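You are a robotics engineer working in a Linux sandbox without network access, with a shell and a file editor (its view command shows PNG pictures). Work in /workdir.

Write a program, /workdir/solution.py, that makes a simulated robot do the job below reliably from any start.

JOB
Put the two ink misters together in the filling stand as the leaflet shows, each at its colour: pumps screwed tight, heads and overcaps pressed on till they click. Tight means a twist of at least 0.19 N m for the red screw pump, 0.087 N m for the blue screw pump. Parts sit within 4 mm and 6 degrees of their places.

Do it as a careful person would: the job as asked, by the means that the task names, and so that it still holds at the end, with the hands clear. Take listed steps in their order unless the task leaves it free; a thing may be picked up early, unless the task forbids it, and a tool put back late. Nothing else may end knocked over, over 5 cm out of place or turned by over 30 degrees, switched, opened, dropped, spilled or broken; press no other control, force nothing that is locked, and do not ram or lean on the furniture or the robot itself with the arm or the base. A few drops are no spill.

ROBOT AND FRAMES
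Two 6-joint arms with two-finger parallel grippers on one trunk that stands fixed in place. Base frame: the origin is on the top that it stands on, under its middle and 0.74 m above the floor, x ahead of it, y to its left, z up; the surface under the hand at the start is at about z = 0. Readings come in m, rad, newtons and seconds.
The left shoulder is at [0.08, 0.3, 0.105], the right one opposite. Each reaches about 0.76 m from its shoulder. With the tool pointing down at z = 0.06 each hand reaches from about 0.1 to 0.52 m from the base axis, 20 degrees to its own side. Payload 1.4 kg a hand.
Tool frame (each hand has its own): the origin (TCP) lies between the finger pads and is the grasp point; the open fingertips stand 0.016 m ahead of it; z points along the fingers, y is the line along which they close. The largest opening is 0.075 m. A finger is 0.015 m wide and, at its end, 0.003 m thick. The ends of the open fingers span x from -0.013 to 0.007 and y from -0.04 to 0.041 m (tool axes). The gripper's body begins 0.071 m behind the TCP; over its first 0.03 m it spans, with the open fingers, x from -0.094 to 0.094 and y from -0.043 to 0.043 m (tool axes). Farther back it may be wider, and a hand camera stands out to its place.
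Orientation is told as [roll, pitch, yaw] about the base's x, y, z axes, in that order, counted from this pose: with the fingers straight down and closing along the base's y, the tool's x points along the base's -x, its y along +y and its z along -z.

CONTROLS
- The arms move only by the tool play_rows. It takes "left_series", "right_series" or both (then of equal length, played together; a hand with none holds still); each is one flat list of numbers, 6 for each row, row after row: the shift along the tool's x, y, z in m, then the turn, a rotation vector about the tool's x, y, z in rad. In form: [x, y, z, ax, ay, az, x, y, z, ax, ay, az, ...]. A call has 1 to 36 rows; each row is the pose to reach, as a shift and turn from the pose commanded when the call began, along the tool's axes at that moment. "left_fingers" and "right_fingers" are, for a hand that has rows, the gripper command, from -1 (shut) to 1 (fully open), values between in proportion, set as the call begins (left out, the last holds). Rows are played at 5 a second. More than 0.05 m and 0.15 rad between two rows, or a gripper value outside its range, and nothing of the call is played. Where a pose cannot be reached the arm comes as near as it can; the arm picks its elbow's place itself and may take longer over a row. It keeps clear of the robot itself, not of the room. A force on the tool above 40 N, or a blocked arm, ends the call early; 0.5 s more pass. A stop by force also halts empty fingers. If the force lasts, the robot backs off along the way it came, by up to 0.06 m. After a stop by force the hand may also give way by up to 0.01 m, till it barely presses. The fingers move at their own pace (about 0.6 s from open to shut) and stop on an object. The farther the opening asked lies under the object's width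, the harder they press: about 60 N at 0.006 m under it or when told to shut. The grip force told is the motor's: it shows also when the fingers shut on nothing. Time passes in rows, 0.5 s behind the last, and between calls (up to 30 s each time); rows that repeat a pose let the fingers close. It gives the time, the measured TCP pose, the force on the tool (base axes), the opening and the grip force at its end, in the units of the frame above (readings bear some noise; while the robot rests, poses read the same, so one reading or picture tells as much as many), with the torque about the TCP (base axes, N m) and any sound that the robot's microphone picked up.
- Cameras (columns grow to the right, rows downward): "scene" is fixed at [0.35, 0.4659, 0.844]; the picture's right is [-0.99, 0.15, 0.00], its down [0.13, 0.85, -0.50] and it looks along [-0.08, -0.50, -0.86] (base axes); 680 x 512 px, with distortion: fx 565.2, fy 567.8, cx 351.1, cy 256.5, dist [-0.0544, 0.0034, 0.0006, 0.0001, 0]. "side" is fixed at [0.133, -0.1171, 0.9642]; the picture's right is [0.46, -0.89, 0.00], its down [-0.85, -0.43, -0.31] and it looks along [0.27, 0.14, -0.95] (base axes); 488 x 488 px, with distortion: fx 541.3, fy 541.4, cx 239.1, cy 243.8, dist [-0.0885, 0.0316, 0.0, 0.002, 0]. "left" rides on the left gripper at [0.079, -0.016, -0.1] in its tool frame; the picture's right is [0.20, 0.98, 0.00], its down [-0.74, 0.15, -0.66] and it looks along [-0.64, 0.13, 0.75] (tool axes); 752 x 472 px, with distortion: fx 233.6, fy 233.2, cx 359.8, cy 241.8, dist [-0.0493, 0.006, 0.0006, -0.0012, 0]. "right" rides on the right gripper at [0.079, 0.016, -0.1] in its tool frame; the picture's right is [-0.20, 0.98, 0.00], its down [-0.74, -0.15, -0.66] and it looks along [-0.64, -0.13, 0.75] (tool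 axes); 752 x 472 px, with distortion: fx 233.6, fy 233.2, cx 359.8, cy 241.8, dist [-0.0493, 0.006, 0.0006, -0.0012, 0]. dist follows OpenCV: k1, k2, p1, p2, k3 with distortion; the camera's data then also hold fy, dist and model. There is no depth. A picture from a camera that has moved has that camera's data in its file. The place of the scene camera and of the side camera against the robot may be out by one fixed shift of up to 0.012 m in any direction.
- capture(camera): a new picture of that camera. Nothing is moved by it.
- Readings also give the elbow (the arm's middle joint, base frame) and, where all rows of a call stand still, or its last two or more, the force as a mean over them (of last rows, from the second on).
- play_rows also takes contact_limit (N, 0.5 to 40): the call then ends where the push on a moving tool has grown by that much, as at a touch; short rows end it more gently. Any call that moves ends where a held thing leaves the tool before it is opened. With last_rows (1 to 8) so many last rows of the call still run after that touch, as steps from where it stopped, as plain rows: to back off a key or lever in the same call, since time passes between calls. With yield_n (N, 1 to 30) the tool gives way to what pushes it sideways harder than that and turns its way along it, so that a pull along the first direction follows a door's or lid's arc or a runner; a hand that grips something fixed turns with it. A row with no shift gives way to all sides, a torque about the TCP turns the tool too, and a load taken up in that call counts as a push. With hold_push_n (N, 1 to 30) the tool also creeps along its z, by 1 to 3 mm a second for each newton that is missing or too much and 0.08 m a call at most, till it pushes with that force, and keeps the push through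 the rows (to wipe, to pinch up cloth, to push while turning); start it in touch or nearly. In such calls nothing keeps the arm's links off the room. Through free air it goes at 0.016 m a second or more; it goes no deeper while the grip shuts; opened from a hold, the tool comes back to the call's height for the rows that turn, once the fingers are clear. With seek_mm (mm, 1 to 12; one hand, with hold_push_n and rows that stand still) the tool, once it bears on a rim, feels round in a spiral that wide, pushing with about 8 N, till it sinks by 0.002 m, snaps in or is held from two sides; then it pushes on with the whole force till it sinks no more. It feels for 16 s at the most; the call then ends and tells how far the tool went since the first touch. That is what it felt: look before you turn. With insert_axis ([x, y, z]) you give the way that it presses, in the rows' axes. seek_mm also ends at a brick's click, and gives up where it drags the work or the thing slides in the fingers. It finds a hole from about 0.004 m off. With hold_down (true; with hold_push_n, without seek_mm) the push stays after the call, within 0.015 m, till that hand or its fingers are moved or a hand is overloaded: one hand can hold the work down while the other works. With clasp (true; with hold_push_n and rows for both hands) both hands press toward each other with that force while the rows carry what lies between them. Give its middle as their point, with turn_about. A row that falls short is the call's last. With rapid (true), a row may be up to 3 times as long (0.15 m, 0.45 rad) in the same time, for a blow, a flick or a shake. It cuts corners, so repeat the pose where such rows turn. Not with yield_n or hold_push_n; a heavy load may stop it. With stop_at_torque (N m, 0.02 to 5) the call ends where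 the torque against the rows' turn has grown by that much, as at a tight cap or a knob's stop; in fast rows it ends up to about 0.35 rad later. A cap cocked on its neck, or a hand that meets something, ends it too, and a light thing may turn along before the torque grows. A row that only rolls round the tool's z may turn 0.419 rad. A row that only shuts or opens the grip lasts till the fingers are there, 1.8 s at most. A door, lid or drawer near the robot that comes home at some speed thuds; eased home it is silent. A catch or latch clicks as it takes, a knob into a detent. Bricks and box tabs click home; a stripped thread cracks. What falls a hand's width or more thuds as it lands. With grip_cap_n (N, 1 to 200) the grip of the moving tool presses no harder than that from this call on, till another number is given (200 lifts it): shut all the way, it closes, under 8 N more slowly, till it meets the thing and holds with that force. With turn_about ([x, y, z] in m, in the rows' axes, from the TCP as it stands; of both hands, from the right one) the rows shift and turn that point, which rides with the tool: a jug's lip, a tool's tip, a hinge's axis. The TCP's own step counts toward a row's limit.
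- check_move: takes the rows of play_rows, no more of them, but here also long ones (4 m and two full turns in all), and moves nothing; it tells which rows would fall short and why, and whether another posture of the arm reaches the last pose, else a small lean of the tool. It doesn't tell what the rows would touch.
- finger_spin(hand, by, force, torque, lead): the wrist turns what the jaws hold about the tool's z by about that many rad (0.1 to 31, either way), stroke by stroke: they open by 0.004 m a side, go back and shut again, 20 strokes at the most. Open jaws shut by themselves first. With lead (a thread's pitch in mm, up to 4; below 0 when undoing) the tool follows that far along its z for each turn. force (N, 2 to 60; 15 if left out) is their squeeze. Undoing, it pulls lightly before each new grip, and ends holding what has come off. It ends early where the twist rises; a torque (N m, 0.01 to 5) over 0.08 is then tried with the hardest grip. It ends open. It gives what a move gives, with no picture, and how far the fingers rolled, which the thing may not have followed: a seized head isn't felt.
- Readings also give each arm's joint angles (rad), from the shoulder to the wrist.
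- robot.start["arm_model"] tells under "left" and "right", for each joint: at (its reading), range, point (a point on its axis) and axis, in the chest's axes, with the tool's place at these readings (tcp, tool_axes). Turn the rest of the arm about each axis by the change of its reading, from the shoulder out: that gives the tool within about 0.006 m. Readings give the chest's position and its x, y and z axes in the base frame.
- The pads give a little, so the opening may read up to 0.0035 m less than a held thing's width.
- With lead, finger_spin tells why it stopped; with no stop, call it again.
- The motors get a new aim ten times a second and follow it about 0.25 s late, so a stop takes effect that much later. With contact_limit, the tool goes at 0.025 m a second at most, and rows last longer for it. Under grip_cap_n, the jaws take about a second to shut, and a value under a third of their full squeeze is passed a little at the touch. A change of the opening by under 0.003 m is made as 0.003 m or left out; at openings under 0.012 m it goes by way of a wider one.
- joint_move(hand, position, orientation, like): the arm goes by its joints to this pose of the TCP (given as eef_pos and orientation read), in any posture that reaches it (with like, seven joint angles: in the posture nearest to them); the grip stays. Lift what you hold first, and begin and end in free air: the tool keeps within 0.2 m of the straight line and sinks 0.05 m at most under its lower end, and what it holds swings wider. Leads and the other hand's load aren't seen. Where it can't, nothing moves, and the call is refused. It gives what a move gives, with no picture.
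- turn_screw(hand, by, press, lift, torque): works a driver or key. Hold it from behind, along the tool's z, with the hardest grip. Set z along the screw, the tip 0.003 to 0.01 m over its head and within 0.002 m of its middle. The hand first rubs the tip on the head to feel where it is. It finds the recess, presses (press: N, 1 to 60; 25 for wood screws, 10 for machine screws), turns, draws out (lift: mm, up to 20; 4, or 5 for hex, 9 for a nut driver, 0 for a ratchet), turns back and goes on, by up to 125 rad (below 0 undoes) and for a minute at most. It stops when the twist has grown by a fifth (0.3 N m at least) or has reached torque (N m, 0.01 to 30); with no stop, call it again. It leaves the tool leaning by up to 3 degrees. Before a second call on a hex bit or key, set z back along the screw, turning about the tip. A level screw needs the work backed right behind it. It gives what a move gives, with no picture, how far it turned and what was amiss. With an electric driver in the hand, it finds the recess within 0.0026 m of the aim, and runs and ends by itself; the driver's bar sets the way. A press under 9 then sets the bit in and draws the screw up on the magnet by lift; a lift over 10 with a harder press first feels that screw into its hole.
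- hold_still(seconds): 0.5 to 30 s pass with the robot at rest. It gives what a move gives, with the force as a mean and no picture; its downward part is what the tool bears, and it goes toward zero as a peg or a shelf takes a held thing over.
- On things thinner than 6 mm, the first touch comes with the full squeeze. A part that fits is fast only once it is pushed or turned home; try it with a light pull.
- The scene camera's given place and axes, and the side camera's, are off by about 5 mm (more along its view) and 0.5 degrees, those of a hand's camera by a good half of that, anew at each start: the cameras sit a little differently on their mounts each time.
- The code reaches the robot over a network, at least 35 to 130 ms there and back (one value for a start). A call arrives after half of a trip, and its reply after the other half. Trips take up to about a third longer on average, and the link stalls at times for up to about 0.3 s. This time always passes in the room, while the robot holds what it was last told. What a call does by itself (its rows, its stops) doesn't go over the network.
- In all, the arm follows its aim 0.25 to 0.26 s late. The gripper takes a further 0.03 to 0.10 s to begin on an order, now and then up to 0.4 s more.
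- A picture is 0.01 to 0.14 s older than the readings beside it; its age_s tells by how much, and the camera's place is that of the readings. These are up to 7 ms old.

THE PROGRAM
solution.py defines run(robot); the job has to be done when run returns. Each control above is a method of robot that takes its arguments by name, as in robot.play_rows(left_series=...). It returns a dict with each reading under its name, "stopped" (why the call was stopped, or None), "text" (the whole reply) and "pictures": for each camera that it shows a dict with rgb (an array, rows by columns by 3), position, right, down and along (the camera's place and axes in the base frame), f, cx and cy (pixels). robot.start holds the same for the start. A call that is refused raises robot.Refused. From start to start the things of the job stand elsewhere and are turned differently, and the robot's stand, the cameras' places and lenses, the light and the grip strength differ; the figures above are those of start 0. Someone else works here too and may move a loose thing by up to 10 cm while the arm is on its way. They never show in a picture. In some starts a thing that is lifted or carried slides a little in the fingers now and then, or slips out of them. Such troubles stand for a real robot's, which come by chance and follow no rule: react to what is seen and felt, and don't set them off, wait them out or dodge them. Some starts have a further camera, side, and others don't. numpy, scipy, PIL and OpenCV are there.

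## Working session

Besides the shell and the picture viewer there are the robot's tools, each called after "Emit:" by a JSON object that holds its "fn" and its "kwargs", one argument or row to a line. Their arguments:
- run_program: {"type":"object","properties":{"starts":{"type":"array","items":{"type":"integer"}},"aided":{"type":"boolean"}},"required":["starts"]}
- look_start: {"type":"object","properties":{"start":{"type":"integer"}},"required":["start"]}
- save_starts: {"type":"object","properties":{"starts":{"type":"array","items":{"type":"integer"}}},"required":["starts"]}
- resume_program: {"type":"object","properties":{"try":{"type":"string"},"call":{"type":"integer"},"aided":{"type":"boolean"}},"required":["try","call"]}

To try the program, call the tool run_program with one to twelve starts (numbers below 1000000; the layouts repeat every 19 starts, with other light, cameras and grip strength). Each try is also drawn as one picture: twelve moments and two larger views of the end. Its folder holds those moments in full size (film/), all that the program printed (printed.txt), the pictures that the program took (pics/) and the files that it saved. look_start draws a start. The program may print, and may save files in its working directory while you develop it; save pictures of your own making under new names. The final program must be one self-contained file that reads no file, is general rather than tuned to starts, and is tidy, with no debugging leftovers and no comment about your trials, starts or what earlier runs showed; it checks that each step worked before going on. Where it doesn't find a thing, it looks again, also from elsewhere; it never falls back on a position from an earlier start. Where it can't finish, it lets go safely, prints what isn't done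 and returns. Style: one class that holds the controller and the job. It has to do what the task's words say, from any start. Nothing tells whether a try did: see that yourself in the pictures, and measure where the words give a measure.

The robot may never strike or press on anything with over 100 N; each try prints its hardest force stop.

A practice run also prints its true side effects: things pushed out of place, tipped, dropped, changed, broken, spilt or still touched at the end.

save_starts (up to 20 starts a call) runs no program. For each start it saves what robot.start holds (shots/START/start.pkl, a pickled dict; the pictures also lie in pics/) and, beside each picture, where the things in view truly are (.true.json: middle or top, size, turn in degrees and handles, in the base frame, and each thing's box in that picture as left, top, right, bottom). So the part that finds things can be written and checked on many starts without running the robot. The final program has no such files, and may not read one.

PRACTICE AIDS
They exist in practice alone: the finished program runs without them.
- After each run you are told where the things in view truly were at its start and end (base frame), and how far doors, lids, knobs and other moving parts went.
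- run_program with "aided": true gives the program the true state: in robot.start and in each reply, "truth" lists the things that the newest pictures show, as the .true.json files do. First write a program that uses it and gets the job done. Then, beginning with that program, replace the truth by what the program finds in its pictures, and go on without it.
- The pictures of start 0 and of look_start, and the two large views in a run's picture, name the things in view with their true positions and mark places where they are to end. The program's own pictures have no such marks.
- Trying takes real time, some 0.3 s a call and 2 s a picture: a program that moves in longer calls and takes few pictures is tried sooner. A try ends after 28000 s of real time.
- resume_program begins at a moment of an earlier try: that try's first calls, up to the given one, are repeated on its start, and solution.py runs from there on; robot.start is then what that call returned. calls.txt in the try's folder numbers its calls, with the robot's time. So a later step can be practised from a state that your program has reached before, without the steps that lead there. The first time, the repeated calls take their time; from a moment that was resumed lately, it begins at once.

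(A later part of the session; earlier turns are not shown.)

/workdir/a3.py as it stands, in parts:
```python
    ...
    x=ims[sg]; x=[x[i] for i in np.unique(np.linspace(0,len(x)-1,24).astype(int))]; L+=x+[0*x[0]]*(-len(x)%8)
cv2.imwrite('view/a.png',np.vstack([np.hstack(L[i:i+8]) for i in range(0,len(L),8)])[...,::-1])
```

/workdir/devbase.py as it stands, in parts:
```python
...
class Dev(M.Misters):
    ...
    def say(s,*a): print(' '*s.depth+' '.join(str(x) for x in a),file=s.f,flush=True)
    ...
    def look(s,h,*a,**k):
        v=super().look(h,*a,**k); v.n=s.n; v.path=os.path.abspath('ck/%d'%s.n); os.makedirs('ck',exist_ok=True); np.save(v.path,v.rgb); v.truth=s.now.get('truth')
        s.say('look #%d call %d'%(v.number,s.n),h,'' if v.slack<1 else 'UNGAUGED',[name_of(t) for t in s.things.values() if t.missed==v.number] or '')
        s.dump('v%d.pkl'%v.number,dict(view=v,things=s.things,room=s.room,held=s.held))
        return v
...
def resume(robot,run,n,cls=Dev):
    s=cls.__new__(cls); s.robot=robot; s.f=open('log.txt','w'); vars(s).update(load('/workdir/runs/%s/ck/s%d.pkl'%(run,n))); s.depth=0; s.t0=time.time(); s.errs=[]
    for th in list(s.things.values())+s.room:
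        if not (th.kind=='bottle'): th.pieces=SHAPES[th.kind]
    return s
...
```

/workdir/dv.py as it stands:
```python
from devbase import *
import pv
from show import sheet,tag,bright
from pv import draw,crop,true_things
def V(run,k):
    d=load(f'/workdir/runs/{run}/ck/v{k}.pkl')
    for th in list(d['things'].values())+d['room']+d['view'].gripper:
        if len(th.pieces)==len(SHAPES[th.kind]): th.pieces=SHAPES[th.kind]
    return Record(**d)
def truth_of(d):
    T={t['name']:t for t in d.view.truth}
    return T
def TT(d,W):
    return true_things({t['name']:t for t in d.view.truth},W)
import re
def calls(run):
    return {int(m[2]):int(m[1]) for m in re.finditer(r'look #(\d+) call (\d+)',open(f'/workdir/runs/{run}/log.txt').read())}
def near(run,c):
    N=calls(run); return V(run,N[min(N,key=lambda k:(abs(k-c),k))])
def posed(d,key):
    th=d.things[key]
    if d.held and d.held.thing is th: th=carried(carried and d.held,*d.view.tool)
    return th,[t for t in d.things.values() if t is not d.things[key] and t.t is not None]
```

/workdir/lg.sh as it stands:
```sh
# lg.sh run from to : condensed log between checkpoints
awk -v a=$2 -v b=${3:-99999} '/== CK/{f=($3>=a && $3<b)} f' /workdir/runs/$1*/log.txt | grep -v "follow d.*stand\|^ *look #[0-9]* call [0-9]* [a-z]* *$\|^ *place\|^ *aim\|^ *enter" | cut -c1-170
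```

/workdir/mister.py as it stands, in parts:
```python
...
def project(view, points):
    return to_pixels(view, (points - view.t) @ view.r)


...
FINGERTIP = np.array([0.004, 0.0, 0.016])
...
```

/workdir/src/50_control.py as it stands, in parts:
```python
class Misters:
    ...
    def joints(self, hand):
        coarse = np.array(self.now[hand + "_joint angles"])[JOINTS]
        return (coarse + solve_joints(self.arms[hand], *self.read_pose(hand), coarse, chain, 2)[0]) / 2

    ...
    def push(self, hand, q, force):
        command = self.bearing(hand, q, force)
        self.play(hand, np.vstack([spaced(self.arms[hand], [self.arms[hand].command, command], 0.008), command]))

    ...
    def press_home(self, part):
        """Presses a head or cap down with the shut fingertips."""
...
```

Emit:
{"fn": "run_program", "kwargs": {
  "starts": [4,5,6,7,8,11],
  "aided": true
}}

```text
start 4: the program ran to its end; ended at 1171 s after 436 calls; force stops 0; side effects: none; picture: runs/034_start4/film.png
truly, at the start (base frame, m): filling stand middle [0.275, 0.1, 0.023], turned -90.0 degrees; red spray bottle middle [0.401, 0.299, 0.051], turned -66.0 degrees; blue spray bottle middle [0.333, 0.106, 0.051], turned 1.0 degrees; red screw pump middle [0.375, -0.173, 0.066], turned -90.0 degrees; red spray head middle [0.258, -0.068, 0.015], turned 2.0 degrees; red overcap middle [0.331, 0.306, 0.021], turned -93.0 degrees; blue screw pump middle [0.375, -0.107, 0.066], turned -90.0 degrees; blue spray head middle [0.283, 0.248, 0.015], turned -70.0 degrees; blue overcap middle [0.367, 0.0, 0.021], turned -53.0 degrees; pump rack middle [0.375, -0.14, 0.045], turned -90.0 degrees; mister project board middle [0.305, 0.1, 0.004], turned -90.0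 degrees; mister leaflet middle [0.575, 0.1, 0.133], turned -90.0 degrees; folded teal t-shirt middle [0.276, -0.704, 0.01], turned -91.0 degrees; folded teal t-shirt middle [0.271, -0.709, 0.03], turned -89.0 degrees
truly, at the end (base frame, m): 
workdir/devbase.py", line 65, in advance
    except RuntimeError as e: s.say('!! ',e); s.errs.append('%d:%s'%(s.n,e)); assert len(s.errs)<s.patience,'patience'; raise
                                                                                     ^^^^^^^^^^^^^^^^^^^^^^
AssertionError: patience

calls 436 t 1170 176:the red pump doesn't go in; 398:the left arm was stopped: stopped in row 7 (left hand): the held thing left the tool; the commanded pose is now the measured one; 410:there is no room to grip the red head; 436:there is no room to grip the red head; 436:there is no room to grip the red head; 436:there is no room to grip the red head; 436:there is no room to grip the red head; 436:there is no roo

start 5: the program ran to its end; ended at 1349 s after 507 calls; force stops 0; side effects: none; picture: runs/034_start5/film.png
truly, at the start (base frame, m): filling stand middle [0.327, 0.043, 0.023], turned 150.0 degrees; red spray bottle middle [0.308, 0.205, 0.051], turned -89.0 degrees; blue spray bottle middle [0.446, 0.169, 0.051], turned -132.0 degrees; red screw pump middle [0.41, -0.266, 0.066], turned -85.0 degrees; red spray head middle [0.374, -0.13, 0.015], turned -52.0 degrees; red overcap middle [0.355, 0.173, 0.021], turned -1.0 degrees; blue screw pump middle [0.413, -0.197, 0.066], turned -90.0 degrees; blue spray head middle [0.28, 0.157, 0.015], turned 14.0 degrees; blue overcap middle [0.405, -0.09, 0.021], turned 176.0 degrees; pump rack middle [0.413, -0.23, 0.045], turned -90.0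 degrees; mister project board middle [0.343, 0.01, 0.004], turned -90.0 degrees; mister leaflet middle [0.628, 0.012, 0.133], turned -91.0 degrees
truly, at the end (base frame, m): filling stand middle [0.327, 0.043, 0.023], turned 150.0 degrees; red spray bottle middle [0.362, 0.012, 0.055], turned 141.0 degrees; blue spray bottle middle [0.285, 0.058, 0.055], turned 30.0 degrees; red screw pump middle [0.362, 0.012, 0.072], turned -153.0 degrees; red spray head middle [0.362, 0.012, 0.121], turned -23.0 degrees; red overcap middle [0.362, 0.012, 0.12], turned 95.0 degrees; blue screw pump middle [0.285, 0.058, 0.072], turned 141.0 degrees; blue overcap middle [0.285, 0.058, 0.12], turned 81.0 degrees; pump rack middle [0.413, -0.231, 0.045], turned -90.0 degrees; mister project board middle [0.343, 0.01, 0.004], turned -90.0 degrees
Both misters are put together.
calls 507 t 1349 445:things have moved; 451:things have moved

start 6: the program ran to its end; ended at 1621 s after 594 calls; force stops 0; side effects: none; picture: runs/034_start6/film.png
truly, at the start (base frame, m): filling stand middle [0.325, 0.0, 0.023], turned -90.0 degrees; red spray bottle middle [0.46, 0.023, 0.051], turned -136.0 degrees; blue spray bottle middle [0.399, 0.195, 0.051], turned -1.0 degrees; red screw pump middle [0.425, -0.273, 0.066], turned -90.0 degrees; red spray head middle [0.301, -0.163, 0.015], turned -24.0 degrees; red overcap middle [0.319, 0.176, 0.021], turned -30.0 degrees; blue screw pump middle [0.425, -0.207, 0.066], turned -90.0 degrees; blue spray head middle [0.338, 0.115, 0.015], turned 17.0 degrees; blue overcap middle [0.389, -0.054, 0.021], turned 5.0 degrees; pump rack middle [0.425, -0.24, 0.045], turned -90.0 degrees; mister project board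 middle [0.355, 0.0, 0.004], turned -90.0 degrees; mister leaflet middle [0.629, 0.02, 0.133], turned -89.0 degrees
truly, at the end (base frame, m): filling stand middle [0.325, 0.0, 0.023], turned -90.0 degrees; red spray bottle middle [0.334, 0.044, 0.055], turned 103.0 degrees; blue spray bottle middle [0.332, -0.046, 0.055], turned 167.0 degrees; red screw pump middle [0.334, 0.044, 0.072], turned 159.0 degrees; red spray head middle [0.334, 0.044, 0.121], turned -50.0 degrees; red overcap middle [0.334, 0.044, 0.12], turned 111.0 degrees; blue screw pump middle [0.332, -0.046, 0.072], turned 138.0 degrees; blue spray head middle [0.332, -0.046, 0.121], turned -13.0 degrees; blue overcap middle [0.332, -0.046, 0.12], turned -84.0 degrees; pump rack middle [0.425, -0.24, 0.045], turned -90.0 degrees; mister project board middle [0.355, 0.0, 0.004], turned -90.0 degrees
Both misters are put together.
calls 594 t 1621 185:the red pump doesn't go in

start 7: the program ran to its end; ended at 1549 s after 584 calls; force stops 0; side effects: none; picture: runs/034_start7/film.png
truly, at the start (base frame, m): filling stand middle [0.282, 0.013, 0.023], turned 76.0 degrees; red spray bottle middle [0.383, 0.049, 0.051], turned 1.0 degrees; blue spray bottle middle [0.381, -0.02, 0.051], turned -155.0 degrees; red screw pump middle [0.425, -0.273, 0.066], turned -90.0 degrees; red spray head middle [0.281, -0.13, 0.015], turned -114.0 degrees; red overcap middle [0.285, 0.179, 0.021], turned -167.0 degrees; blue screw pump middle [0.425, -0.207, 0.066], turned -90.0 degrees; blue spray head middle [0.325, 0.13, 0.015], turned -90.0 degrees; blue overcap middle [0.481, -0.041, 0.021], turned 166.0 degrees; pump rack middle [0.425, -0.24, 0.045], turned -90.0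 degrees; mister project board middle [0.355, 0.0, 0.004], turned -90.0 degrees; mister leaflet middle [0.625, 0.0, 0.133], turned -90.0 degrees
truly, at the end (base frame, m): filling stand middle [0.282, 0.013, 0.023], turned 75.0 degrees; red spray bottle middle [0.262, -0.029, 0.055], turned -149.0 degrees; blue spray bottle middle [0.285, 0.059, 0.055], turned 32.0 degrees; red screw pump middle [0.262, -0.029, 0.072], turned 151.0 degrees; red spray head middle [0.262, -0.029, 0.121], turned -58.0 degrees; red overcap middle [0.262, -0.029, 0.12], turned -69.0 degrees; blue screw pump middle [0.285, 0.059, 0.072], turned 147.0 degrees; blue spray head middle [0.285, 0.059, 0.121], turned -149.0 degrees; blue overcap middle [0.285, 0.059, 0.12], turned -177.0 degrees; pump rack middle [0.426, -0.24, 0.045], turned -90.0 degrees; mister project board middle [0.355, 0.0, 0.004], turned -90.0 degrees
Both misters are put together.
calls 584 t 1549 382:the right arm was stopped: stopped in row 9 (right hand): the held thing left the tool; the commanded pose is now the measured one; 403:the left arm was stopped: stopped in row 13 (left hand): the held thing left the tool; the commanded pose is now the measured one; 515:the blue cap isn't seen on its place

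start 8: the program ran to its end; ended at 1504 s after 539 calls; force stops 0; side effects: none; picture: runs/034_start8/film.png
truly, at the start (base frame, m): filling stand middle [0.378, 0.035, 0.023], turned 136.0 degrees; red spray bottle middle [0.27, -0.188, 0.051], turned 120.0 degrees; blue spray bottle middle [0.389, 0.215, 0.051], turned -108.0 degrees; red screw pump middle [0.412, -0.262, 0.066], turned -86.0 degrees; red spray head middle [0.317, -0.119, 0.015], turned -94.0 degrees; red overcap middle [0.326, 0.211, 0.024], turned -90.0 degrees; blue screw pump middle [0.414, -0.196, 0.066], turned -90.0 degrees; blue spray head middle [0.355, 0.156, 0.015], turned -60.0 degrees; blue overcap middle [0.462, -0.088, 0.021], turned 82.0 degrees; pump rack middle [0.414, -0.229, 0.045], turned -90.0 degrees; mister project board middle [0.345, 0.011, 0.004], turned -90.0 degrees; mister leaflet middle [0.625, 0.0, 0.133], turned -90.0 degrees
truly, at the end (base frame, m): filling stand middle [0.378, 0.035, 0.023], turned 135.0 degrees; red spray bottle middle [0.405, -0.002, 0.055], turned -59.0 degrees; blue spray bottle middle [0.34, 0.06, 0.055], turned 51.0 degrees; red screw pump middle [0.405, -0.002, 0.072], turned 135.0 degrees; red spray head middle [0.405, -0.002, 0.121], turned -154.0 degrees; red overcap middle [0.405, -0.002, 0.12], turned -72.0 degrees; blue screw pump middle [0.34, 0.06, 0.072], turned 135.0 degrees; blue spray head middle [0.34, 0.06, 0.121], turned -116.0 degrees; blue overcap middle [0.34, 0.06, 0.12], turned -167.0 degrees; pump rack middle [0.414, -0.229, 0.045], turned -90.0 degrees; mister project board middle [0.345, 0.011, 0.004], turned -90.0 degrees
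Both misters are put together.
calls 539 t 1504

start 11: the program ran to its end; ended at 1116 s after 458 calls; force stops 0; side effects: none; picture: runs/034_start11/film.png
truly, at the start (base frame, m): filling stand middle [0.267, -0.051, 0.023], turned -91.0 degrees; red spray bottle middle [0.418, -0.02, 0.051], turned -4.0 degrees; blue spray bottle middle [0.395, 0.1, 0.051], turned -74.0 degrees; red screw pump middle [0.363, -0.325, 0.066], turned -91.0 degrees; red spray head middle [0.263, -0.236, 0.015], turned 25.0 degrees; red overcap middle [0.312, 0.134, 0.021], turned -29.0 degrees; blue screw pump middle [0.364, -0.259, 0.066], turned -91.0 degrees; blue spray head middle [0.317, -0.022, 0.015], turned -88.0 degrees; blue overcap middle [0.357, -0.097, 0.021], turned -59.0 degrees; pump rack middle [0.364, -0.292, 0.045], turned -91.0 degrees; mister project board middle [0.297, -0.051, 0.004], turned -91.0 degrees; mister leaflet middle [0.581, -0.05, 0.133], turned -89.0 degrees
truly, at the end (base frame, m): filling stand middle [0.268, -0.051, 0.023], turned -91.0 degrees; red spray bottle middle [0.278, -0.005, 0.055], turned -168.0 degrees; blue spray bottle middle [0.276, -0.095, 0.055], turned 32.0 degrees; red screw pump middle [0.278, -0.005, 0.072], turned 140.0 degrees; red spray head middle [0.278, -0.004, 0.122], turned 68.0 degrees; red overcap middle [0.312, 0.134, 0.021], turned -117.0 degrees; blue screw pump middle [0.276, -0.095, 0.072], turned 123.0 degrees; blue spray head middle [0.317, -0.022, 0.015], turned -88.0 degrees; blue overcap middle [0.357, -0.096, 0.021], turned 31.0 degrees; mister project board middle [0.297, -0.051, 0.004], turned -91.0 degrees; mister leaflet middle [0.581, -0.05, 0.133],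 turned -89.0 degrees; pump rack middle [0.364, -0.292, 0.045], turned -91.0 degrees
workdir/devbase.py", line 65, in advance
    except RuntimeError as e: s.say('!! ',e); s.errs.append('%d:%s'%(s.n,e)); assert len(s.errs)<s.patience,'patience'; raise
                                                                                     ^^^^^^^^^^^^^^^^^^^^^^
AssertionError: patience

calls 458 t 1116 336:the red head doesn't click; 355:the red head doesn't click; 371:the red head doesn't click; 392:the red head doesn't click; 408:the red head doesn't click; 424:the red head doesn't click; 442:the red head doesn't click; 458:the red head doesn't click
```

```bash
cd /workdir; sort -k2 -n mon.txt | tail -1; sort -k3 -n mon.txt | tail -1; sh ov.sh 034 | cut -c1-900; sh lg.sh 034_start11 290 356
```

```text
15:57:09 1437 1.12
15:45:07 909 8.01
034_start11:  fly 4 right . p [ 258.1 -358.2  165.8] l2 F [0.1 0.6 1.7] Mz -0.03 op 75.1 g0  fly 6 left . p [278.  316.2 165.6] l3 F [ 2.  -0.4  1.5] Mz 0.02 op 75.1 g0  fly 8 left . p [255.4 310.4 173.1] l8 F [ 1.  -0.3  1.9] Mz -0.05 op 75.1 g0  fly 10 left . p [230.3 273.3 173.7] l9 F [1.3 0.3 1.4] Mz 0.03 op 75.1 g0  fly 12 left . p [220.9 183.1 161.7] l4 F [-0.5  1.2 -1. ] Mz -0.02 op 75.1 g0  fly 14 left . p [295.  176.3 174.5] l14 F [-2.3  0.6 -1.7] Mz 0.04 op 75.1 g0  fly 16 left . p [377.  230.4 166.4] l13 F [-2.  -0.3 -1.9] Mz 0.01 op 75.1 g0  fly 18 left . p [362.8 314.9 172.2] l18 F [ 1.  -0.2  1.7] Mz 0.01 op 75.1 g0  fly 20 left . p [267.6 371.  165.7] l6 F [ 0.9 -0.1  1.6] Mz -0.04 op 75.1 g0  fly 22 left . p [267.4 371.  165.2] l6 F [0.9 0.2 1.2] Mz -0.04 op 75.1 g0  fly 23 right . p [ 271.4 -321.4  163.7] l2 F [-1.5  0.  -1.6] Mz 0.05 op 75.1 g0  fly 25 right . p [ 248.7
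034_start4:  fly 4 right . p [ 258.  -358.3  166.2] l3 F [2.2 0.6 1.3] Mz -0.02 op 74.9 g0  fly 6 left . p [279.2 316.6 165.2] l3 F [ 2.2 -1.1  1.3] Mz 0.02 op 74.9 g0  fly 8 left . p [255.6 302.4 173.5] l9 F [ 1.2 -0.3  0.8] Mz 0.0 op 74.9 g0  fly 10 left . p [227.9 266.1 173.3] l9 F [0.9 0.3 0.9] Mz 0.03 op 74.9 g0  fly 12 left . p [217.6 167.7 165.4] l5 F [-0.6  0.7 -1.4] Mz -0.04 op 74.9 g0  fly 14 left . p [297.  159.3 178.2] l16 F [-2.  -0.2 -1.9] Mz 0.04 op 74.9 g0  fly 16 left . p [377.5 213.9 168.8] l13 F [-1.5  1.3 -0.8] Mz 0.01 op 74.9 g0  fly 18 left . p [364.2 300.5 173.5] l18 F [ 1.1 -0.2  0.1] Mz -0.02 op 74.9 g0  fly 20 left . p [271.4 358.7 168.1] l6 F [ 1.8 -0.1  0.8] Mz 0.01 op 74.9 g0  fly 22 left . p [269.2 359.3 165.8] l6 F [ 0.9 -0.7  0.8] Mz 0.03 op 74.9 g0  fly 23 right . p [ 272.2 -322.4  163.8] l2 F [-2.9 -1.2 -1.2] Mz 0.02 op 74.9 g0  fly 25 right . p [ 232.3 
034_start5:  fly 4 right . p [ 257.6 -356.7  164.6] l2 F [ 1.3 -0.3  0.3] Mz 0.01 op 75.0 g0  fly 6 left . p [277.6 313.8 166.1] l3 F [ 1.6 -1.   0.2] Mz 0.04 op 75.0 g0  fly 8 left . p [237.9 289.4 170.2] l4 F [1.1 0.  2.1] Mz -0.01 op 75.0 g0  fly 10 left . p [211.5 261.3 170.5] l5 F [1.2 1.8 1.1] Mz 0.03 op 75.0 g0  fly 12 left . p [205.5 169.6 162.3] l2 F [-1.2  1.9 -2.2] Mz -0.02 op 75.0 g0  fly 14 left . p [280.7 157.3 173.2] l12 F [-2.5  1.  -1.8] Mz 0.02 op 75.0 g0  fly 16 left . p [362.9 207.7 164. ] l12 F [-2.6  0.3 -1.4] Mz 0.03 op 75.0 g0  fly 18 left . p [345.  292.8 167.8] l13 F [ 2.5 -0.6  0.9] Mz 0.0 op 75.0 g0  fly 20 left . p [250.8 347.9 165.4] l3 F [ 1.9 -0.3  0.6] Mz -0.04 op 75.0 g0  fly 22 left . p [250.1 348.1 165.7] l3 F [1.3 0.8 1. ] Mz -0.03 op 75.0 g0  fly 23 right . p [ 271.3 -321.2  164.5] l3 F [-1.6  0.4 -1.4] Mz 0.0 op 75.0 g0  fly 25 right . p [ 260.2 -30
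034_start6:  fly 4 right . p [ 256.9 -358.3  166.4] l3 F [1.4 0.4 0.3] Mz -0.01 op 74.9 g0  fly 6 left . p [279.6 315.  165.2] l3 F [ 0.8 -1.2  0.8] Mz -0.01 op 74.9 g0  fly 8 left . p [250.3 299.6 173.1] l10 F [ 1.1 -0.3  0.3] Mz -0.07 op 74.9 g0  fly 10 left . p [218.2 266.  171.2] l10 F [ 1.7 -0.5  1. ] Mz 0.01 op 74.9 g0  fly 12 left . p [207.9 166.2 162.5] l5 F [-0.2  1.2 -0.9] Mz -0.02 op 74.9 g0  fly 14 left . p [285.6 157.8 174.3] l16 F [-2.4  0.9 -1.6] Mz -0.01 op 74.9 g0  fly 16 left . p [368.2 212.3 166.1] l13 F [-1.8  0.2 -1.5] Mz -0.01 op 74.9 g0  fly 18 left . p [354.8 300.5 171.5] l19 F [ 1.9 -1.3  1.7] Mz -0.02 op 74.9 g0  fly 20 left . p [261.2 358.7 167.4] l6 F [ 0.7 -0.3  0.8] Mz -0.03 op 74.9 g0  fly 22 left . p [259.8 359.4 166.9] l6 F [ 1.5 -1.1  1.3] Mz -0.03 op 74.9 g0  fly 23 right . p [ 271.5 -320.6  163.7] l2 F [-2.2 -0.5 -1.1] Mz 0.04 op 74.9 g0  fly 25 right 
034_start7:  fly 4 right . p [ 257.2 -358.1  163.4] l2 F [1.7 0.2 1.4] Mz 0.01 op 75.0 g0  fly 6 left . p [278.2 314.8 165.5] l3 F [ 0.3 -1.6  0.9] Mz 0.04 op 75.0 g0  fly 8 left . p [247.6 298.3 169.1] l3 F [1.1 0.1 0.4] Mz -0.03 op 75.0 g0  fly 10 left . p [218.9 271.5 168.7] l4 F [1.9 0.8 1.5] Mz 0.02 op 75.0 g0  fly 12 left . p [214.7 180.3 161.3] l1 F [-0.6  0.9 -1.1] Mz -0.04 op 75.0 g0  fly 14 left . p [290.9 171.1 171.1] l10 F [-1.1 -0.3 -0.8] Mz 0.02 op 75.0 g0  fly 16 left . p [371.  222.2 161.4] l10 F [-1.9  1.6 -1.6] Mz 0.05 op 75.0 g0  fly 18 left . p [354.2 300.2 165.7] l13 F [ 1.9 -0.3  2. ] Mz 0.02 op 75.0 g0  fly 20 left . p [260.4 356.1 163.5] l1 F [ 2.  -0.7  1.1] Mz 0.01 op 75.0 g0  fly 22 left . p [259.5 356.2 163.2] l1 F [1.7 0.7 1.3] Mz -0.03 op 75.0 g0  fly 23 right . p [ 270.9 -320.4  164.5] l2 F [-1.6 -0.7 -1.6] Mz 0.02 op 75.0 g0  fly 25 right . p [ 247.1 -299.
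034_start8:  fly 4 right . p [ 257.5 -357.1  167.1] l3 F [1.  0.1 1.4] Mz 0.0 op 75.0 g0  fly 6 left . p [279.9 319.8 165.3] l3 F [1.6 1.  1. ] Mz -0.01 op 75.0 g0  fly 8 left . p [255.6 309.3 169.4] l7 F [0.6 0.2 0.9] Mz 0.02 op 75.0 g0  fly 10 left . p [229.  279.1 170.1] l7 F [1.3 0.7 0.3] Mz 0.02 op 75.0 g0  fly 12 left . p [222.6 185.4 162.4] l4 F [-1.7  1.1 -0.6] Mz 0.0 op 75.0 g0  fly 14 left . p [299.6 173.2 173.2] l13 F [-2.4  0.7 -1.6] Mz 0.03 op 75.0 g0  fly 16 left . p [379.3 224.7 164.3] l13 F [-1.8  0.5 -1.7] Mz -0.01 op 75.0 g0  fly 18 left . p [364.7 309.4 170.4] l15 F [1.  0.2 0.2] Mz -0.04 op 75.0 g0  fly 20 left . p [266.8 365.9 163.1] l4 F [1.1 0.1 1.3] Mz -0.06 op 75.0 g0  fly 22 left . p [266.  367.  162.6] l4 F [ 1.3  0.  -0.2] Mz -0.02 op 75.0 g0  fly 23 right . p [ 271.  -321.5  164.7] l2 F [-1.2 -0.3 -0.3] Mz 0.07 op 75.0 g0  fly 25 right . p [ 234.8 -307.7  173
== CK 290 t=728 real 597 red head
pick red_head
 grip 291 right 0.03 p [ 264.2 -225.4  156.4] l17 F [1.  0.  0.9] Mz 0.02 op 29.5 g0
 fly 292 right . p [ 276.  -222.3   61.7] l10 F [0.  0.2 1.3] Mz 0.04 op 29.5 g0
 follow d [-0.1  0.1 -0. ] sup 0.89 red head [ 278.1 -224.9    8. ] t0.0 TRUE [ 276.2 -224.9    8.5] t0 y25
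 glide 294 err [-0.2  1.7 -1.4] p [ 277.  -223.2   44.2] l10 F [-0.1  0.3  1.2] Mz 0.03 op 29.5 g0
 follow d [-0.  0. -0.] sup 0.87 red head [ 278.1 -224.9    8. ] t0.0 TRUE [ 276.2 -224.9    8.5] t0 y25
 glide 298 err [-1.3 -0.4 -0.1] p [ 274.1 -225.7   28. ] l10 F [-0.4 -0.1  1.4] Mz 0.0 op 29.5 g0
 follow d [-0.1 -0.1 -0. ] sup 0.85 red head [ 278. -225.    8.] t0.0 TRUE [ 276.2 -224.9    8.5] t0 y25
 grip 300 right 0 30 p [ 274.  -225.7   27. ] l10 F [-0.3  0.   0.2] Mz 0.01 op 13.1 g28
 glide 302 err [-0.3 -0.6 -0.6] p [ 273.7 -226.3   57.2] l10 F [-0.4  0.9 -0.9] Mz -0.03 op 13.1 g28
== CK 302 t=759 real 619 red head
put
 fly 303 right . p [287.1   1.1 164.2] l11 F [-1.5 -2.  -2.3] Mz -0.03 op 13.1 g28
   hold sup 0.80 /29 red head [290.2   3.5 145.2] t0.9 TRUE [291.1   3.  145.5] t1 y64
   follow d [-0.4  0.2  0. ] sup 0.85 red bottle [289.3   5.5  12. ] t0.1 TRUE [291.2   6.1  12. ] t0 y-167
   glide 305 err [ 0.9 -0.3 -3.5] p [287.    2.7 140.5] l10 F [1.4 1.3 0.9] Mz 0.0 op 13.1 g28
   hold sup 0.76 /24 red head [289.2   5.7 124.9] t1.0 TRUE [290.1   5.  125.5] t1 y64
   follow d [-0.1  0.1  0. ] sup 0.87 red bottle [289.2   5.6  12. ] t0.1 TRUE [291.2   6.1  12. ] t0 y-167
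  swing 310 right [ 0.  -0.5 19.7] 0.01389 p [287.5   4.1 134. ] l9 F [-2.3 -2.   1.4] Mz -0.01 op 13.1 g28
 push 312 right . 8 p [286.7   3.8 133.1] l9 F [ 0.5  0.5 10.3] Mz -0.03 op 13.1 g28
 push 313 right . 14 p [287.1   3.6 132.2] l9 F [ 0.6  0.6 17.3] Mz 0.0 op 13.1 g29
 push 314 right . 20 p [286.6   3.3 129.8] l9 F [-0.4  0.2 18.3] Mz -0.02 op 13.3 g29
 push 315 right . 0 p [287.    4.3 132.2] l9 F [-0.5 -2.1  1.6] Mz -0.04 op 13.3 g29
 release
  grip 316 right 0.03 p [286.9   4.4 132.2] l9 F [-0.6 -1.1 -0.2] Mz 0.01 op 30.2 g0
  glide 317 err [ 0.5 -0.   1.2] p [287.3   4.4 164.1] l9 F [-1.9 -2.7 -1.6] Mz -0.04 op 30.2 g0
 follow d [ 0.  -0.1  0. ] sup 0.85 red bottle [289.2   5.5  12. ] t0.1 TRUE [291.2   6.1  12. ] t0 y-167
 inspect sup 0.84/27 red head [289.3   5.6 115.4] t0.0 TRUE [291.2   6.1 115.5] t0 y65 
== CK 318 t=795 real 648 red head
press_home red_head
 grip 319 right 0 20 p [287.    4.5 164.4] l9 F [-2.1 -1.4 -1.4] Mz 0.0 op 0.0 g46
 fly 320 right . p [289.    3.3 175.3] l19 F [1.8 2.4 0.1] Mz -0.05 op 0.0 g46
  follow d [ 0.1  0.  -0. ] sup 0.87 red bottle [289.3   5.5  12. ] t0.1 TRUE [291.2   6.1  12. ] t0 y-167
  glide 322 err [ 1.1 -0.6 -0.7] p [289.    3.4 150. ] l20 F [1.  1.8 1.4] Mz 0.05 op 0.0 g46
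  follow d [0.1 0.  0. ] sup 0.88 red bottle [289.4   5.5  12. ] t0.1 TRUE [291.2   6.1  12. ] t0 y-167
 swing 327 right [ 4.  0. 16.] 0.01062 p [289.4   4.8 145.3] l19 F [-1.1 -1.1  1.5] Mz 0.01 op 0.0 g46
 push 328 right . 10 p [287.9   3.3 142.8] l19 F [ 0.   0.3 12.4] Mz 0.01 op 0.0 g46
 push 329 right . 16 p [287.5   2.  142. ] l18 F [-0.4  0.7 18. ] Mz -0.03 op 0.0 g46
 push 330 right . 22 p [285.1  -0.1 139.1] l18 F [-0.7 -0.1 22.9] Mz 0.01 op 0.0 g47
 push 331 right . 28 p [285.8  -1.3 135.3] l17 F [-1.1 -0.2 27.6] Mz -0.03 op 0.0 g46
 push 332 right . 33 p [285.1  -1.3 134.5] l17 F [ 0.1 -0.8 31.6] Mz 0.03 op 0.0 g46
 push 333 right . 0 p [288.1   4.7 145.1] l19 F [0.3 0.  1.8] Mz 0.02 op 0.0 g46
 glide 334 err [0.6 0.1 1.8] p [288.6   4.8 176.6] l19 F [-0.8 -2.2 -1.4] Mz -0.04 op 0.0 g47
 grip 335 right 0.05 p [288.6   5.5 176.5] l19 F [-0.8 -0.5 -0.9] Mz -0.05 op 49.7 g0
 follow d [-0.2  0.3 -0. ] sup 0.87 red bottle [289.2   5.8  12. ] t0.1 TRUE [291.2   6.1  12. ] t0 y-167
 inspect sup 0.84/29 red head [289.3   5.9 115.6] t0.0 TRUE [291.2   6.1 115.5] t0 y66 
!!  the red head doesn't click
recover
== CK 336 t=839 real 673 red head
press_home red_head
 grip 337 right 0 20 p [288.8   5.8 176.4] l19 F [-0.8 -0.2 -1. ] Mz 0.0 op 0.0 g17
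 fly 338 right . p [288.2   5.5 171.8] l19 F [0.8 1.5 1.4] Mz -0.02 op 0.0 g17
  follow d [0.1 0.  0. ] sup 0.86 red bottle [289.3   5.8  12. ] t0.1 TRUE [291.2   6.1  12. ] t0 y-167
  glide 340 err [-0.4 -0.5  0.3] p [286.4   4.4 151.3] l20 F [1.9 2.3 1.7] Mz 0.04 op 0.0 g17
  follow d [ 0.1 -0.   0. ] sup 0.89 red bottle [289.4   5.8  12. ] t0.1 TRUE [291.2   6.1  12. ] t0 y-167
  follow d [-0.  0.  0.] sup 0.89 red bottle [289.4   5.8  12. ] t0.1 TRUE [291.2   6.1  12. ] t0 y-167
 swing 346 right [ 4.  0. 16.] 0.01046 p [289.1   4.7 145. ] l20 F [-0.9 -0.9  1.9] Mz -0.01 op 0.0 g17
 push 347 right . 10 p [288.6   2.9 142.9] l19 F [-0.4  0.5 12.7] Mz -0.01 op 0.0 g18
 push 348 right . 16 p [287.2   2.1 141.7] l19 F [ 1.4  0.7 19.3] Mz 0.0 op 0.0 g18
 push 349 right . 22 p [286.2   0.1 139.1] l18 F [-0.5  0.1 22.9] Mz 0.01 op 0.0 g17
 push 350 right . 28 p [285.2  -0.5 135. ] l17 F [-0.9 -1.5 26.2] Mz 0.02 op 0.0 g17
 push 351 right . 33 p [285.   -0.8 134.6] l17 F [-0.4  0.  31.5] Mz 0.01 op 0.0 g17
 push 352 right . 0 p [289.5   3.4 145.4] l20 F [-0.4 -0.2  1.1] Mz 0.0 op 0.0 g18
 glide 353 err [-0.9  0.2  1.1] p [288.6   3.6 176.1] l20 F [-2.3 -1.7 -3. ] Mz 0.01 op 0.0 g17
 grip 354 right 0.05 p [288.8   2.9 176. ] l20 F [-2.  -0.9 -1.8] Mz 0.0 op 50.2 g0
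 follow d [-0.   0.2  0. ] sup 0.87 red bottle [289.3   6.   12. ] t0.1 TRUE [291.2   6.1  12. ] t0 y-167
 inspect sup 0.83/30 red head [289.4   6.1 115.6] t0.0 TRUE [291.2   6.1 115.5] t0 y67 
!!  the red head doesn't click
recover
== CK 355 t=884 real 700 red head
press_home red_head
 grip 356 right 0 20 p [289.1   3.6 176.6] l20 F [-1.4 -1.5 -2.2] Mz 0.01 op 0.0 g0
 fly 357 right . p [289.2   3.  174.4] l20 F [1.8 1.9 1.5] Mz -0.04 op 0.0 g0
  follow d [ 0. -0.  0.] sup 0.86 red bottle [289.4   6.   12. ] t0.0 TRUE [291.2   6.1  12. ] t0 y-167
  glide 359 err [-0.3  0.4 -0.3] p [288.3   4.4 150.6] l20 F [ 2.8  2.  -0.5] Mz 0.04 op 0.0 g0
  follow d [-0.   0.1 -0. ] sup 0.88 red bottle [289.3   6.1  12. ] t0.0 TRUE [291.2   6.1  12. ] t0 y-167
 swing 362 right [ 4.  0. 16.] 0.01033 p [289.2   5.2 145. ] l20 F [-2.4 -2.1  2.7] Mz -0.01 op 0.0 g0
 push 363 right . 10 p [288.9   2.6 143. ] l19 F [-1.4 -0.8 11.7] Mz -0.01 op 0.0 g0
 push 364 right . 16 p [287.8   2.6 141.7] l19 F [-0.4 -0.2 18.1] Mz 0.02 op 0.0 g0
 push 365 right . 22 p [286.7   0.6 138.4] l18 F [-0.3 -0.4 21.9] Mz 0.05 op 0.0 g0
 push 366 right . 28 p [285.8  -0.1 135.2] l17 F [-0.9  0.6 26.7] Mz 0.04 op 0.0 g0
 push 367 right . 33 p [286.3  -0.8 134.9] l17 F [-0.9 -0.5 32.5] Mz 0.03 op 0.0 g0
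 push 368 right . 0 p [289.2   4.1 145.3] l19 F [-0.4  0.1  2.1] Mz -0.01 op 0.0 g0
 glide 369 err [0.2 0.5 1.3] p [289.5   4.6 176.3] l19 F [-1.7 -1.2 -1.8] Mz -0.01 op 0.0 g0
 grip 370 right 0.05 p [289.5   4.5 176.4] l19 F [-0.7 -1.4 -1.1] Mz 0.0 op 50.2 g0
 follow d [-0.1  0.1 -0. ] sup 0.87 red bottle [289.3   6.1  12. ] t0.0 TRUE [291.2   6.1  12. ] t0 y-168
 inspect sup 0.85/29 red head [289.3   6.2 115.5] t0.0 TRUE [291.2   6.1 115.5] t0 y67 
!!  the red head doesn't click
recover
```

```bash
cd /workdir && cat > ov.sh <<'E'
for d in /workdir/runs/$1*; do echo "$(basename $d): $(grep "== CK\|^!!" $d/log.txt | sed 's/== CK \([0-9]*\) t=[0-9]* real [0-9]* \(.\)[a-z]* \(.\).*/\1\2\3/' | cut -c1-50 | tr '\n' ' ') [$(grep '== CK' $d/log.txt | tail -1 | cut -d' ' -f6)s]"; done
E
python3 - <<'E'
import glob,re
for d in sorted(glob.glob('/workdir/runs/03[24]_*')):
    cur='';out=[]
    for l in open(d+'/log.txt'):
        if l.startswith('== CK'): cur=''.join(w[0] for w in l.split()[-2:]); new=True
        if cur[1:] in('h','c'):
            if 'heard' in l: out.append('*'+l.split('heard: ')[1].split("'")[0][:6])
            m=re.match(r'\s*push \d+ \w+ \. (\d+) p \[.*?([\d.]+) ?\] l\d+ F \[.*?([-\d.]+) ?\]',l)
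            if m and m[1]!='0':
                if new: out.append('|'+cur); new=False
                out.append('%d:%s'%(float(m[3]),m[2][1:]))
    print(d[-7:],' '.join(out)[:330])
E
```

```text
_start1 |bh 11:35. *snap 16:33.5
_start2 |rh 8:33.3 *snap 14:31.3 |bh 10:34.5 15:34.1 *snap 21:32.4 |rc 12:51.3 *snap 16:48.6 |bc 12:51.1 *snap 18:50.3
_start3 |rh 7:32.7 14:31.7 *snap 20:30.1 |bh 10:33.5 *snap 15:32. |rc 10:50.4 17:48.8 *snap 22:42.2 |bc 11:52. *snap 18:50.3
start11 |rh 10:33.1 17:32.2 18:29.8 |rh 12:42.8 18:42. 22:39.1 27:35.3 31:34.5 |rh 12:42.9 19:41.7 22:39.1 26:35. 31:34.6 |rh 11:43. 18:41.7 21:38.4 26:35.2 32:34.9 |rh 12:42.6 18:41.4 22:38.8 27:35. 32:34.1 |rh 10:42.7 18:41.5 23:38.8 28:34.9 32:34.4 |rh 13:42.7 18:41.4 22:38.9 27:35.1 31:34.4 |rh 12:42.7 19:41.6 21:39. 26:35. 31:34.3 
_start4 |bh 10:33.6 *snap 15:32.2
_start5 |rh 10:31.1 *snap 14:28.8 |bh 11:32.7 *snap 15:31. |rc 9:50.6 *snap 15:48.8 |bc 11:51.7 *snap 19:49.6
_start6 |rh 8:31.7 *snap 14:29.8 |bh 10:31.5 14:30.5 *snap 20:27.1 |rc 11:52.3 19:51.2 *snap 22:46.6 |bc 12:50.7 *snap 17:48.9
_start7 |rh 11:32.1 14:31.2 *snap 17:25.7 |bh 11:33.1 *snap 15:31.6 *thud *thud |rc 10:50.8 *snap 16:48.5 *snap |bc 10:51.3
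_start8 |rh 10:33.1 16:31.8 *snap 17:29.2 |bh 11:32.5 *snap 15:31.3 |rc 11:50.4 *snap 17:47.6 |bc 12:49.9 *snap 16:47.2
```

```bash
cd /workdir && python3 - <<'E'
from dv import *
ims=[]
for c in (309,311,318,321,326,336,458):
    d=near('034_start11',c); v=d.view; b=d.things['bottle','red']
    u,w=project(v,b.t+0.112*UP); im=cv2.resize(cv2.getRectSubPix(v.rgb,(90,90),(float(u),float(w))),(300,300),interpolation=cv2.INTER_CUBIC); cv2.putText(im,str(v.n),(3,15),0,.5,(255,255,0)); ims.append(im)
ims.append(0*ims[0])
cv2.imwrite('view/a.png',np.vstack([np.hstack(ims[:4]),np.hstack(ims[4:])])[...,::-1])
for t in d.view.truth:
    if 'red' in t['name']: print({k:v for k,v in t.items() if k not in('box','boxes')})
E
```

```text
{'name': 'red spray bottle', 'centre': [0.278, -0.005, 0.055], 'size': [0.035, 0.035, 0.086], 'yaw': -168.0, 'tilt': 0, 'foot_top_z': [0.012, 0.098]}
{'name': 'red screw pump', 'centre': [0.278, -0.005, 0.072], 'size': [0.027, 0.027, 0.093], 'yaw': 140.0, 'tilt': 0, 'foot_top_z': [0.026, 0.119]}
{'name': 'red spray head', 'centre': [0.278, -0.004, 0.122], 'size': [0.014, 0.014, 0.013], 'yaw': 68.0, 'tilt': 0, 'foot_top_z': [0.116, 0.129]}
{'name': 'red overcap', 'centre': [0.312, 0.134, 0.021], 'size': [0.026, 0.026, 0.031], 'yaw': -117.0, 'tilt': 90, 'foot_top_z': [0.008, 0.034]}
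```

View /workdir/view/a.png

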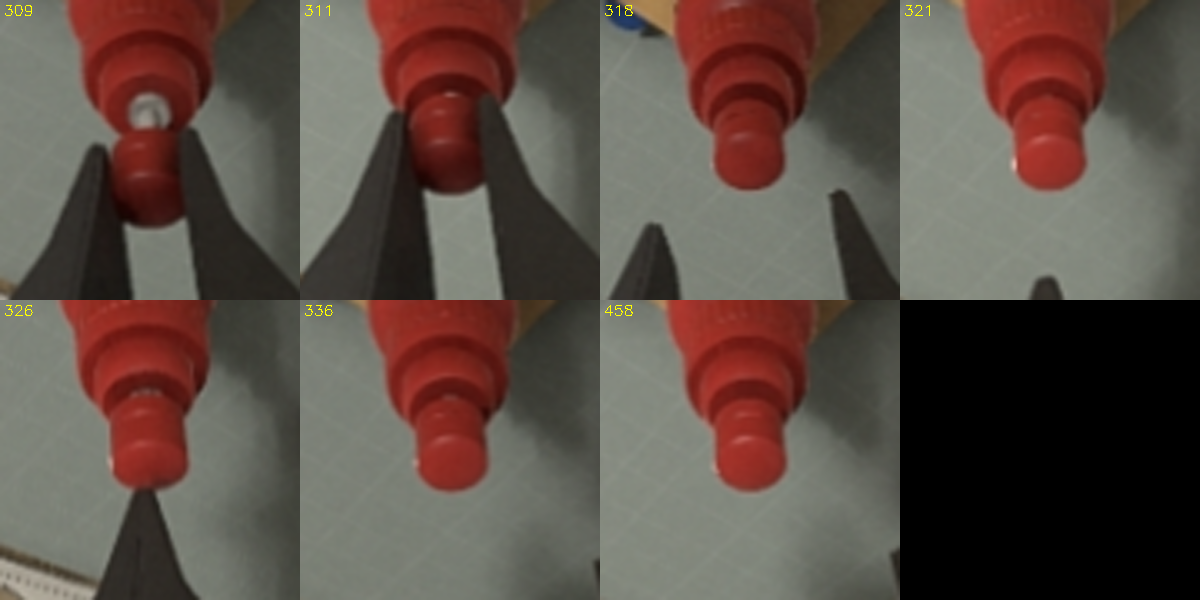

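```bash
cd /workdir && cat > solution.py <<'F'
import sys; sys.path.insert(0,'/workdir')
from devbase import *
class X(Dev):
    def press(s,hand,forces):
        q=s.joints(hand)
        for f in forces:
            if not s.clicked:
                s.push(hand,q,f); v=s.look(hand,free=False); T={t['name']:t for t in v.truth}
                s.say('   TRUTH',*[(T[n]['centre'],T[n]['tilt'],T[n]['foot_top_z']) for n in ('red spray head','red screw pump') if n in T],'tip',(v.tool[0]+v.tool[1]@[.007,0,.016])*1000,v.slack)
        s.push(hand,q,0)
def run(robot):
    s=resume(robot,'034_start11',318,X); part=s.things['head','red']
    for x in (0.004,0.007,0.009):
        M.FINGERTIP[0]=x
        if not s.clicked: s.press_home(part)
    print(s.clicked)
F
```

```text
(no output)
```

Emit:
{"fn": "resume_program", "kwargs": {
  "try": "034_start11",
  "call": 318,
  "aided": true
}}

```text
start 11: the program ran to its end; ended at 869 s after 40 calls; force stops 0; side effects: none; picture: runs/035_start11/film.png
truly, at the start (base frame, m): filling stand middle [0.267, -0.051, 0.023], turned -91.0 degrees; red spray bottle middle [0.418, -0.02, 0.051], turned -4.0 degrees; blue spray bottle middle [0.395, 0.1, 0.051], turned -74.0 degrees; red screw pump middle [0.363, -0.325, 0.066], turned -91.0 degrees; red spray head middle [0.263, -0.236, 0.015], turned 25.0 degrees; red overcap middle [0.312, 0.134, 0.021], turned -29.0 degrees; blue screw pump middle [0.364, -0.259, 0.066], turned -91.0 degrees; blue spray head middle [0.317, -0.022, 0.015], turned -88.0 degrees; blue overcap middle [0.357, -0.097, 0.021], turned -59.0 degrees; pump rack middle [0.364, -0.292, 0.045], turned -91.0 degrees; mister project board middle [0.297, -0.051, 0.004], turned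 -91.0 degrees; mister leaflet middle [0.581, -0.05, 0.133], turned -89.0 degrees
truly, at the end (base frame, m): filling stand middle [0.267, -0.051, 0.023], turned -91.0 degrees; red spray bottle middle [0.277, -0.005, 0.055], turned -167.0 degrees; blue spray bottle middle [0.276, -0.095, 0.055], turned 32.0 degrees; red screw pump middle [0.277, -0.005, 0.072], turned 141.0 degrees; red spray head middle [0.277, -0.005, 0.121], turned 72.0 degrees; red overcap middle [0.312, 0.134, 0.021], turned -117.0 degrees; blue screw pump middle [0.276, -0.095, 0.072], turned 123.0 degrees; blue spray head middle [0.317, -0.022, 0.015], turned -88.0 degrees; blue overcap middle [0.357, -0.096, 0.021], turned 31.0 degrees; mister project board middle [0.297, -0.051, 0.004], turned -91.0 degrees; mister leaflet middle [0.581, -0.05, 0.133], turned -89.0 degrees; pump rack middle [0.364, -0.292, 0.045], turned -91.0 degrees
True
```

```bash
cd /workdir && grep "push\|TRUTH\|heard\|press_home\|swing" runs/035*/log.txt | cut -c1-190
```

```text
press_home red_head
 swing 325 right [ 4.  0. 16.] 0.009736 p [289.    3.8 145.3] l19 F [-1.5 -0.1  1.7] Mz 0.03 op 0.0 g46
 push 326 right . 10 p [287.9   2.7 143. ] l19 F [-0.6  0.2 12.2] Mz 0.01 op 0.0 g46
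    TRUTH ([0.278, -0.005, 0.121], 10, [0.114, 0.129]) ([0.278, -0.005, 0.072], 0, [0.025, 0.119]) tip [287.3   1.7 126.4] 0.5
 push 328 right . 16 p [287.8   1.  142.1] l18 F [-0.7 -0.1 16.1] Mz -0.01 op 0.0 g46
    TRUTH ([0.277, -0.006, 0.121], 13, [0.113, 0.129]) ([0.277, -0.005, 0.072], 0, [0.025, 0.119]) tip [287.2   0.7 126. ] 0.5
 push 330 right . 22 p [286.9  -0.4 139.5] l18 F [-0.6 -1.5 21.9] Mz 0.0 op 0.0 g46
    TRUTH ([0.277, -0.006, 0.121], 14, [0.113, 0.129]) ([0.277, -0.005, 0.072], 1, [0.025, 0.119]) tip [286.8  -3.2 125.8] 0.5
 push 332 right . 28 p [286.   -2.1 135.2] l17 F [ 0.8 -0.8 27. ] Mz 0.02 op 0.0 g46
    TRUTH ([0.277, -0.007, 0.121], 14, [0.113, 0.129]) ([0.277, -0.005, 0.072], 1, [0.025, 0.119]) tip [284.8  -3.8 117.9] 2.0
 push 334 right . 33 p [285.   -2.4 134.4] l16 F [ 0.6 -0.1 32. ] Mz -0.03 op 0.0 g46
    TRUTH ([0.277, -0.007, 0.121], 15, [0.113, 0.129]) ([0.277, -0.005, 0.072], 1, [0.025, 0.119]) tip [283.8  -4.3 117. ] 2.0
 push 336 right . 0 p [287.4   2.8 145.7] l19 F [-0.6 -0.7  0.6] Mz 0.0 op 0.0 g46
press_home red_head
 swing 348 right [ 7.  0. 16.] 0.008705 p [289.3   7.7 145.4] l19 F [-1.3 -1.2  1.1] Mz 0.02 op 0.0 g17
 push 349 right . 10 p [289.1   6.9 143.5] l19 F [ 0.7  0.5 13. ] Mz 0.02 op 0.0 g17
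    TRUTH ([0.277, -0.005, 0.122], 1, [0.115, 0.128]) ([0.277, -0.005, 0.072], 0, [0.025, 0.119]) tip [289.    5.8 127.2] 0.5
 push 351 right . 16 p [288.8   6.2 141.5] l19 F [ 0.5  0.3 17.1] Mz -0.01 op 0.0 g17
    TRUTH ([0.277, -0.005, 0.12], 0, [0.114, 0.127]) ([0.277, -0.005, 0.072], 0, [0.025, 0.119]) tip [288.5   5.6 126. ] 0.5
  [353 play_rows] None ['heard: snap']
 push 353 right . 22 p [287.5   5.2 139.6] l18 F [-0.4 -0.9 21.6] Mz -0.01 op 0.0 g17
    TRUTH ([0.277, -0.005, 0.12], 0, [0.114, 0.127]) ([0.277, -0.005, 0.072], 0, [0.025, 0.119]) tip [288.9   5.4 125.9] 0.5
 push 355 right . 0 p [289.3   8.  144.2] l19 F [-0.8 -1.5 -1. ] Mz -0.02 op 0.0 g18
```

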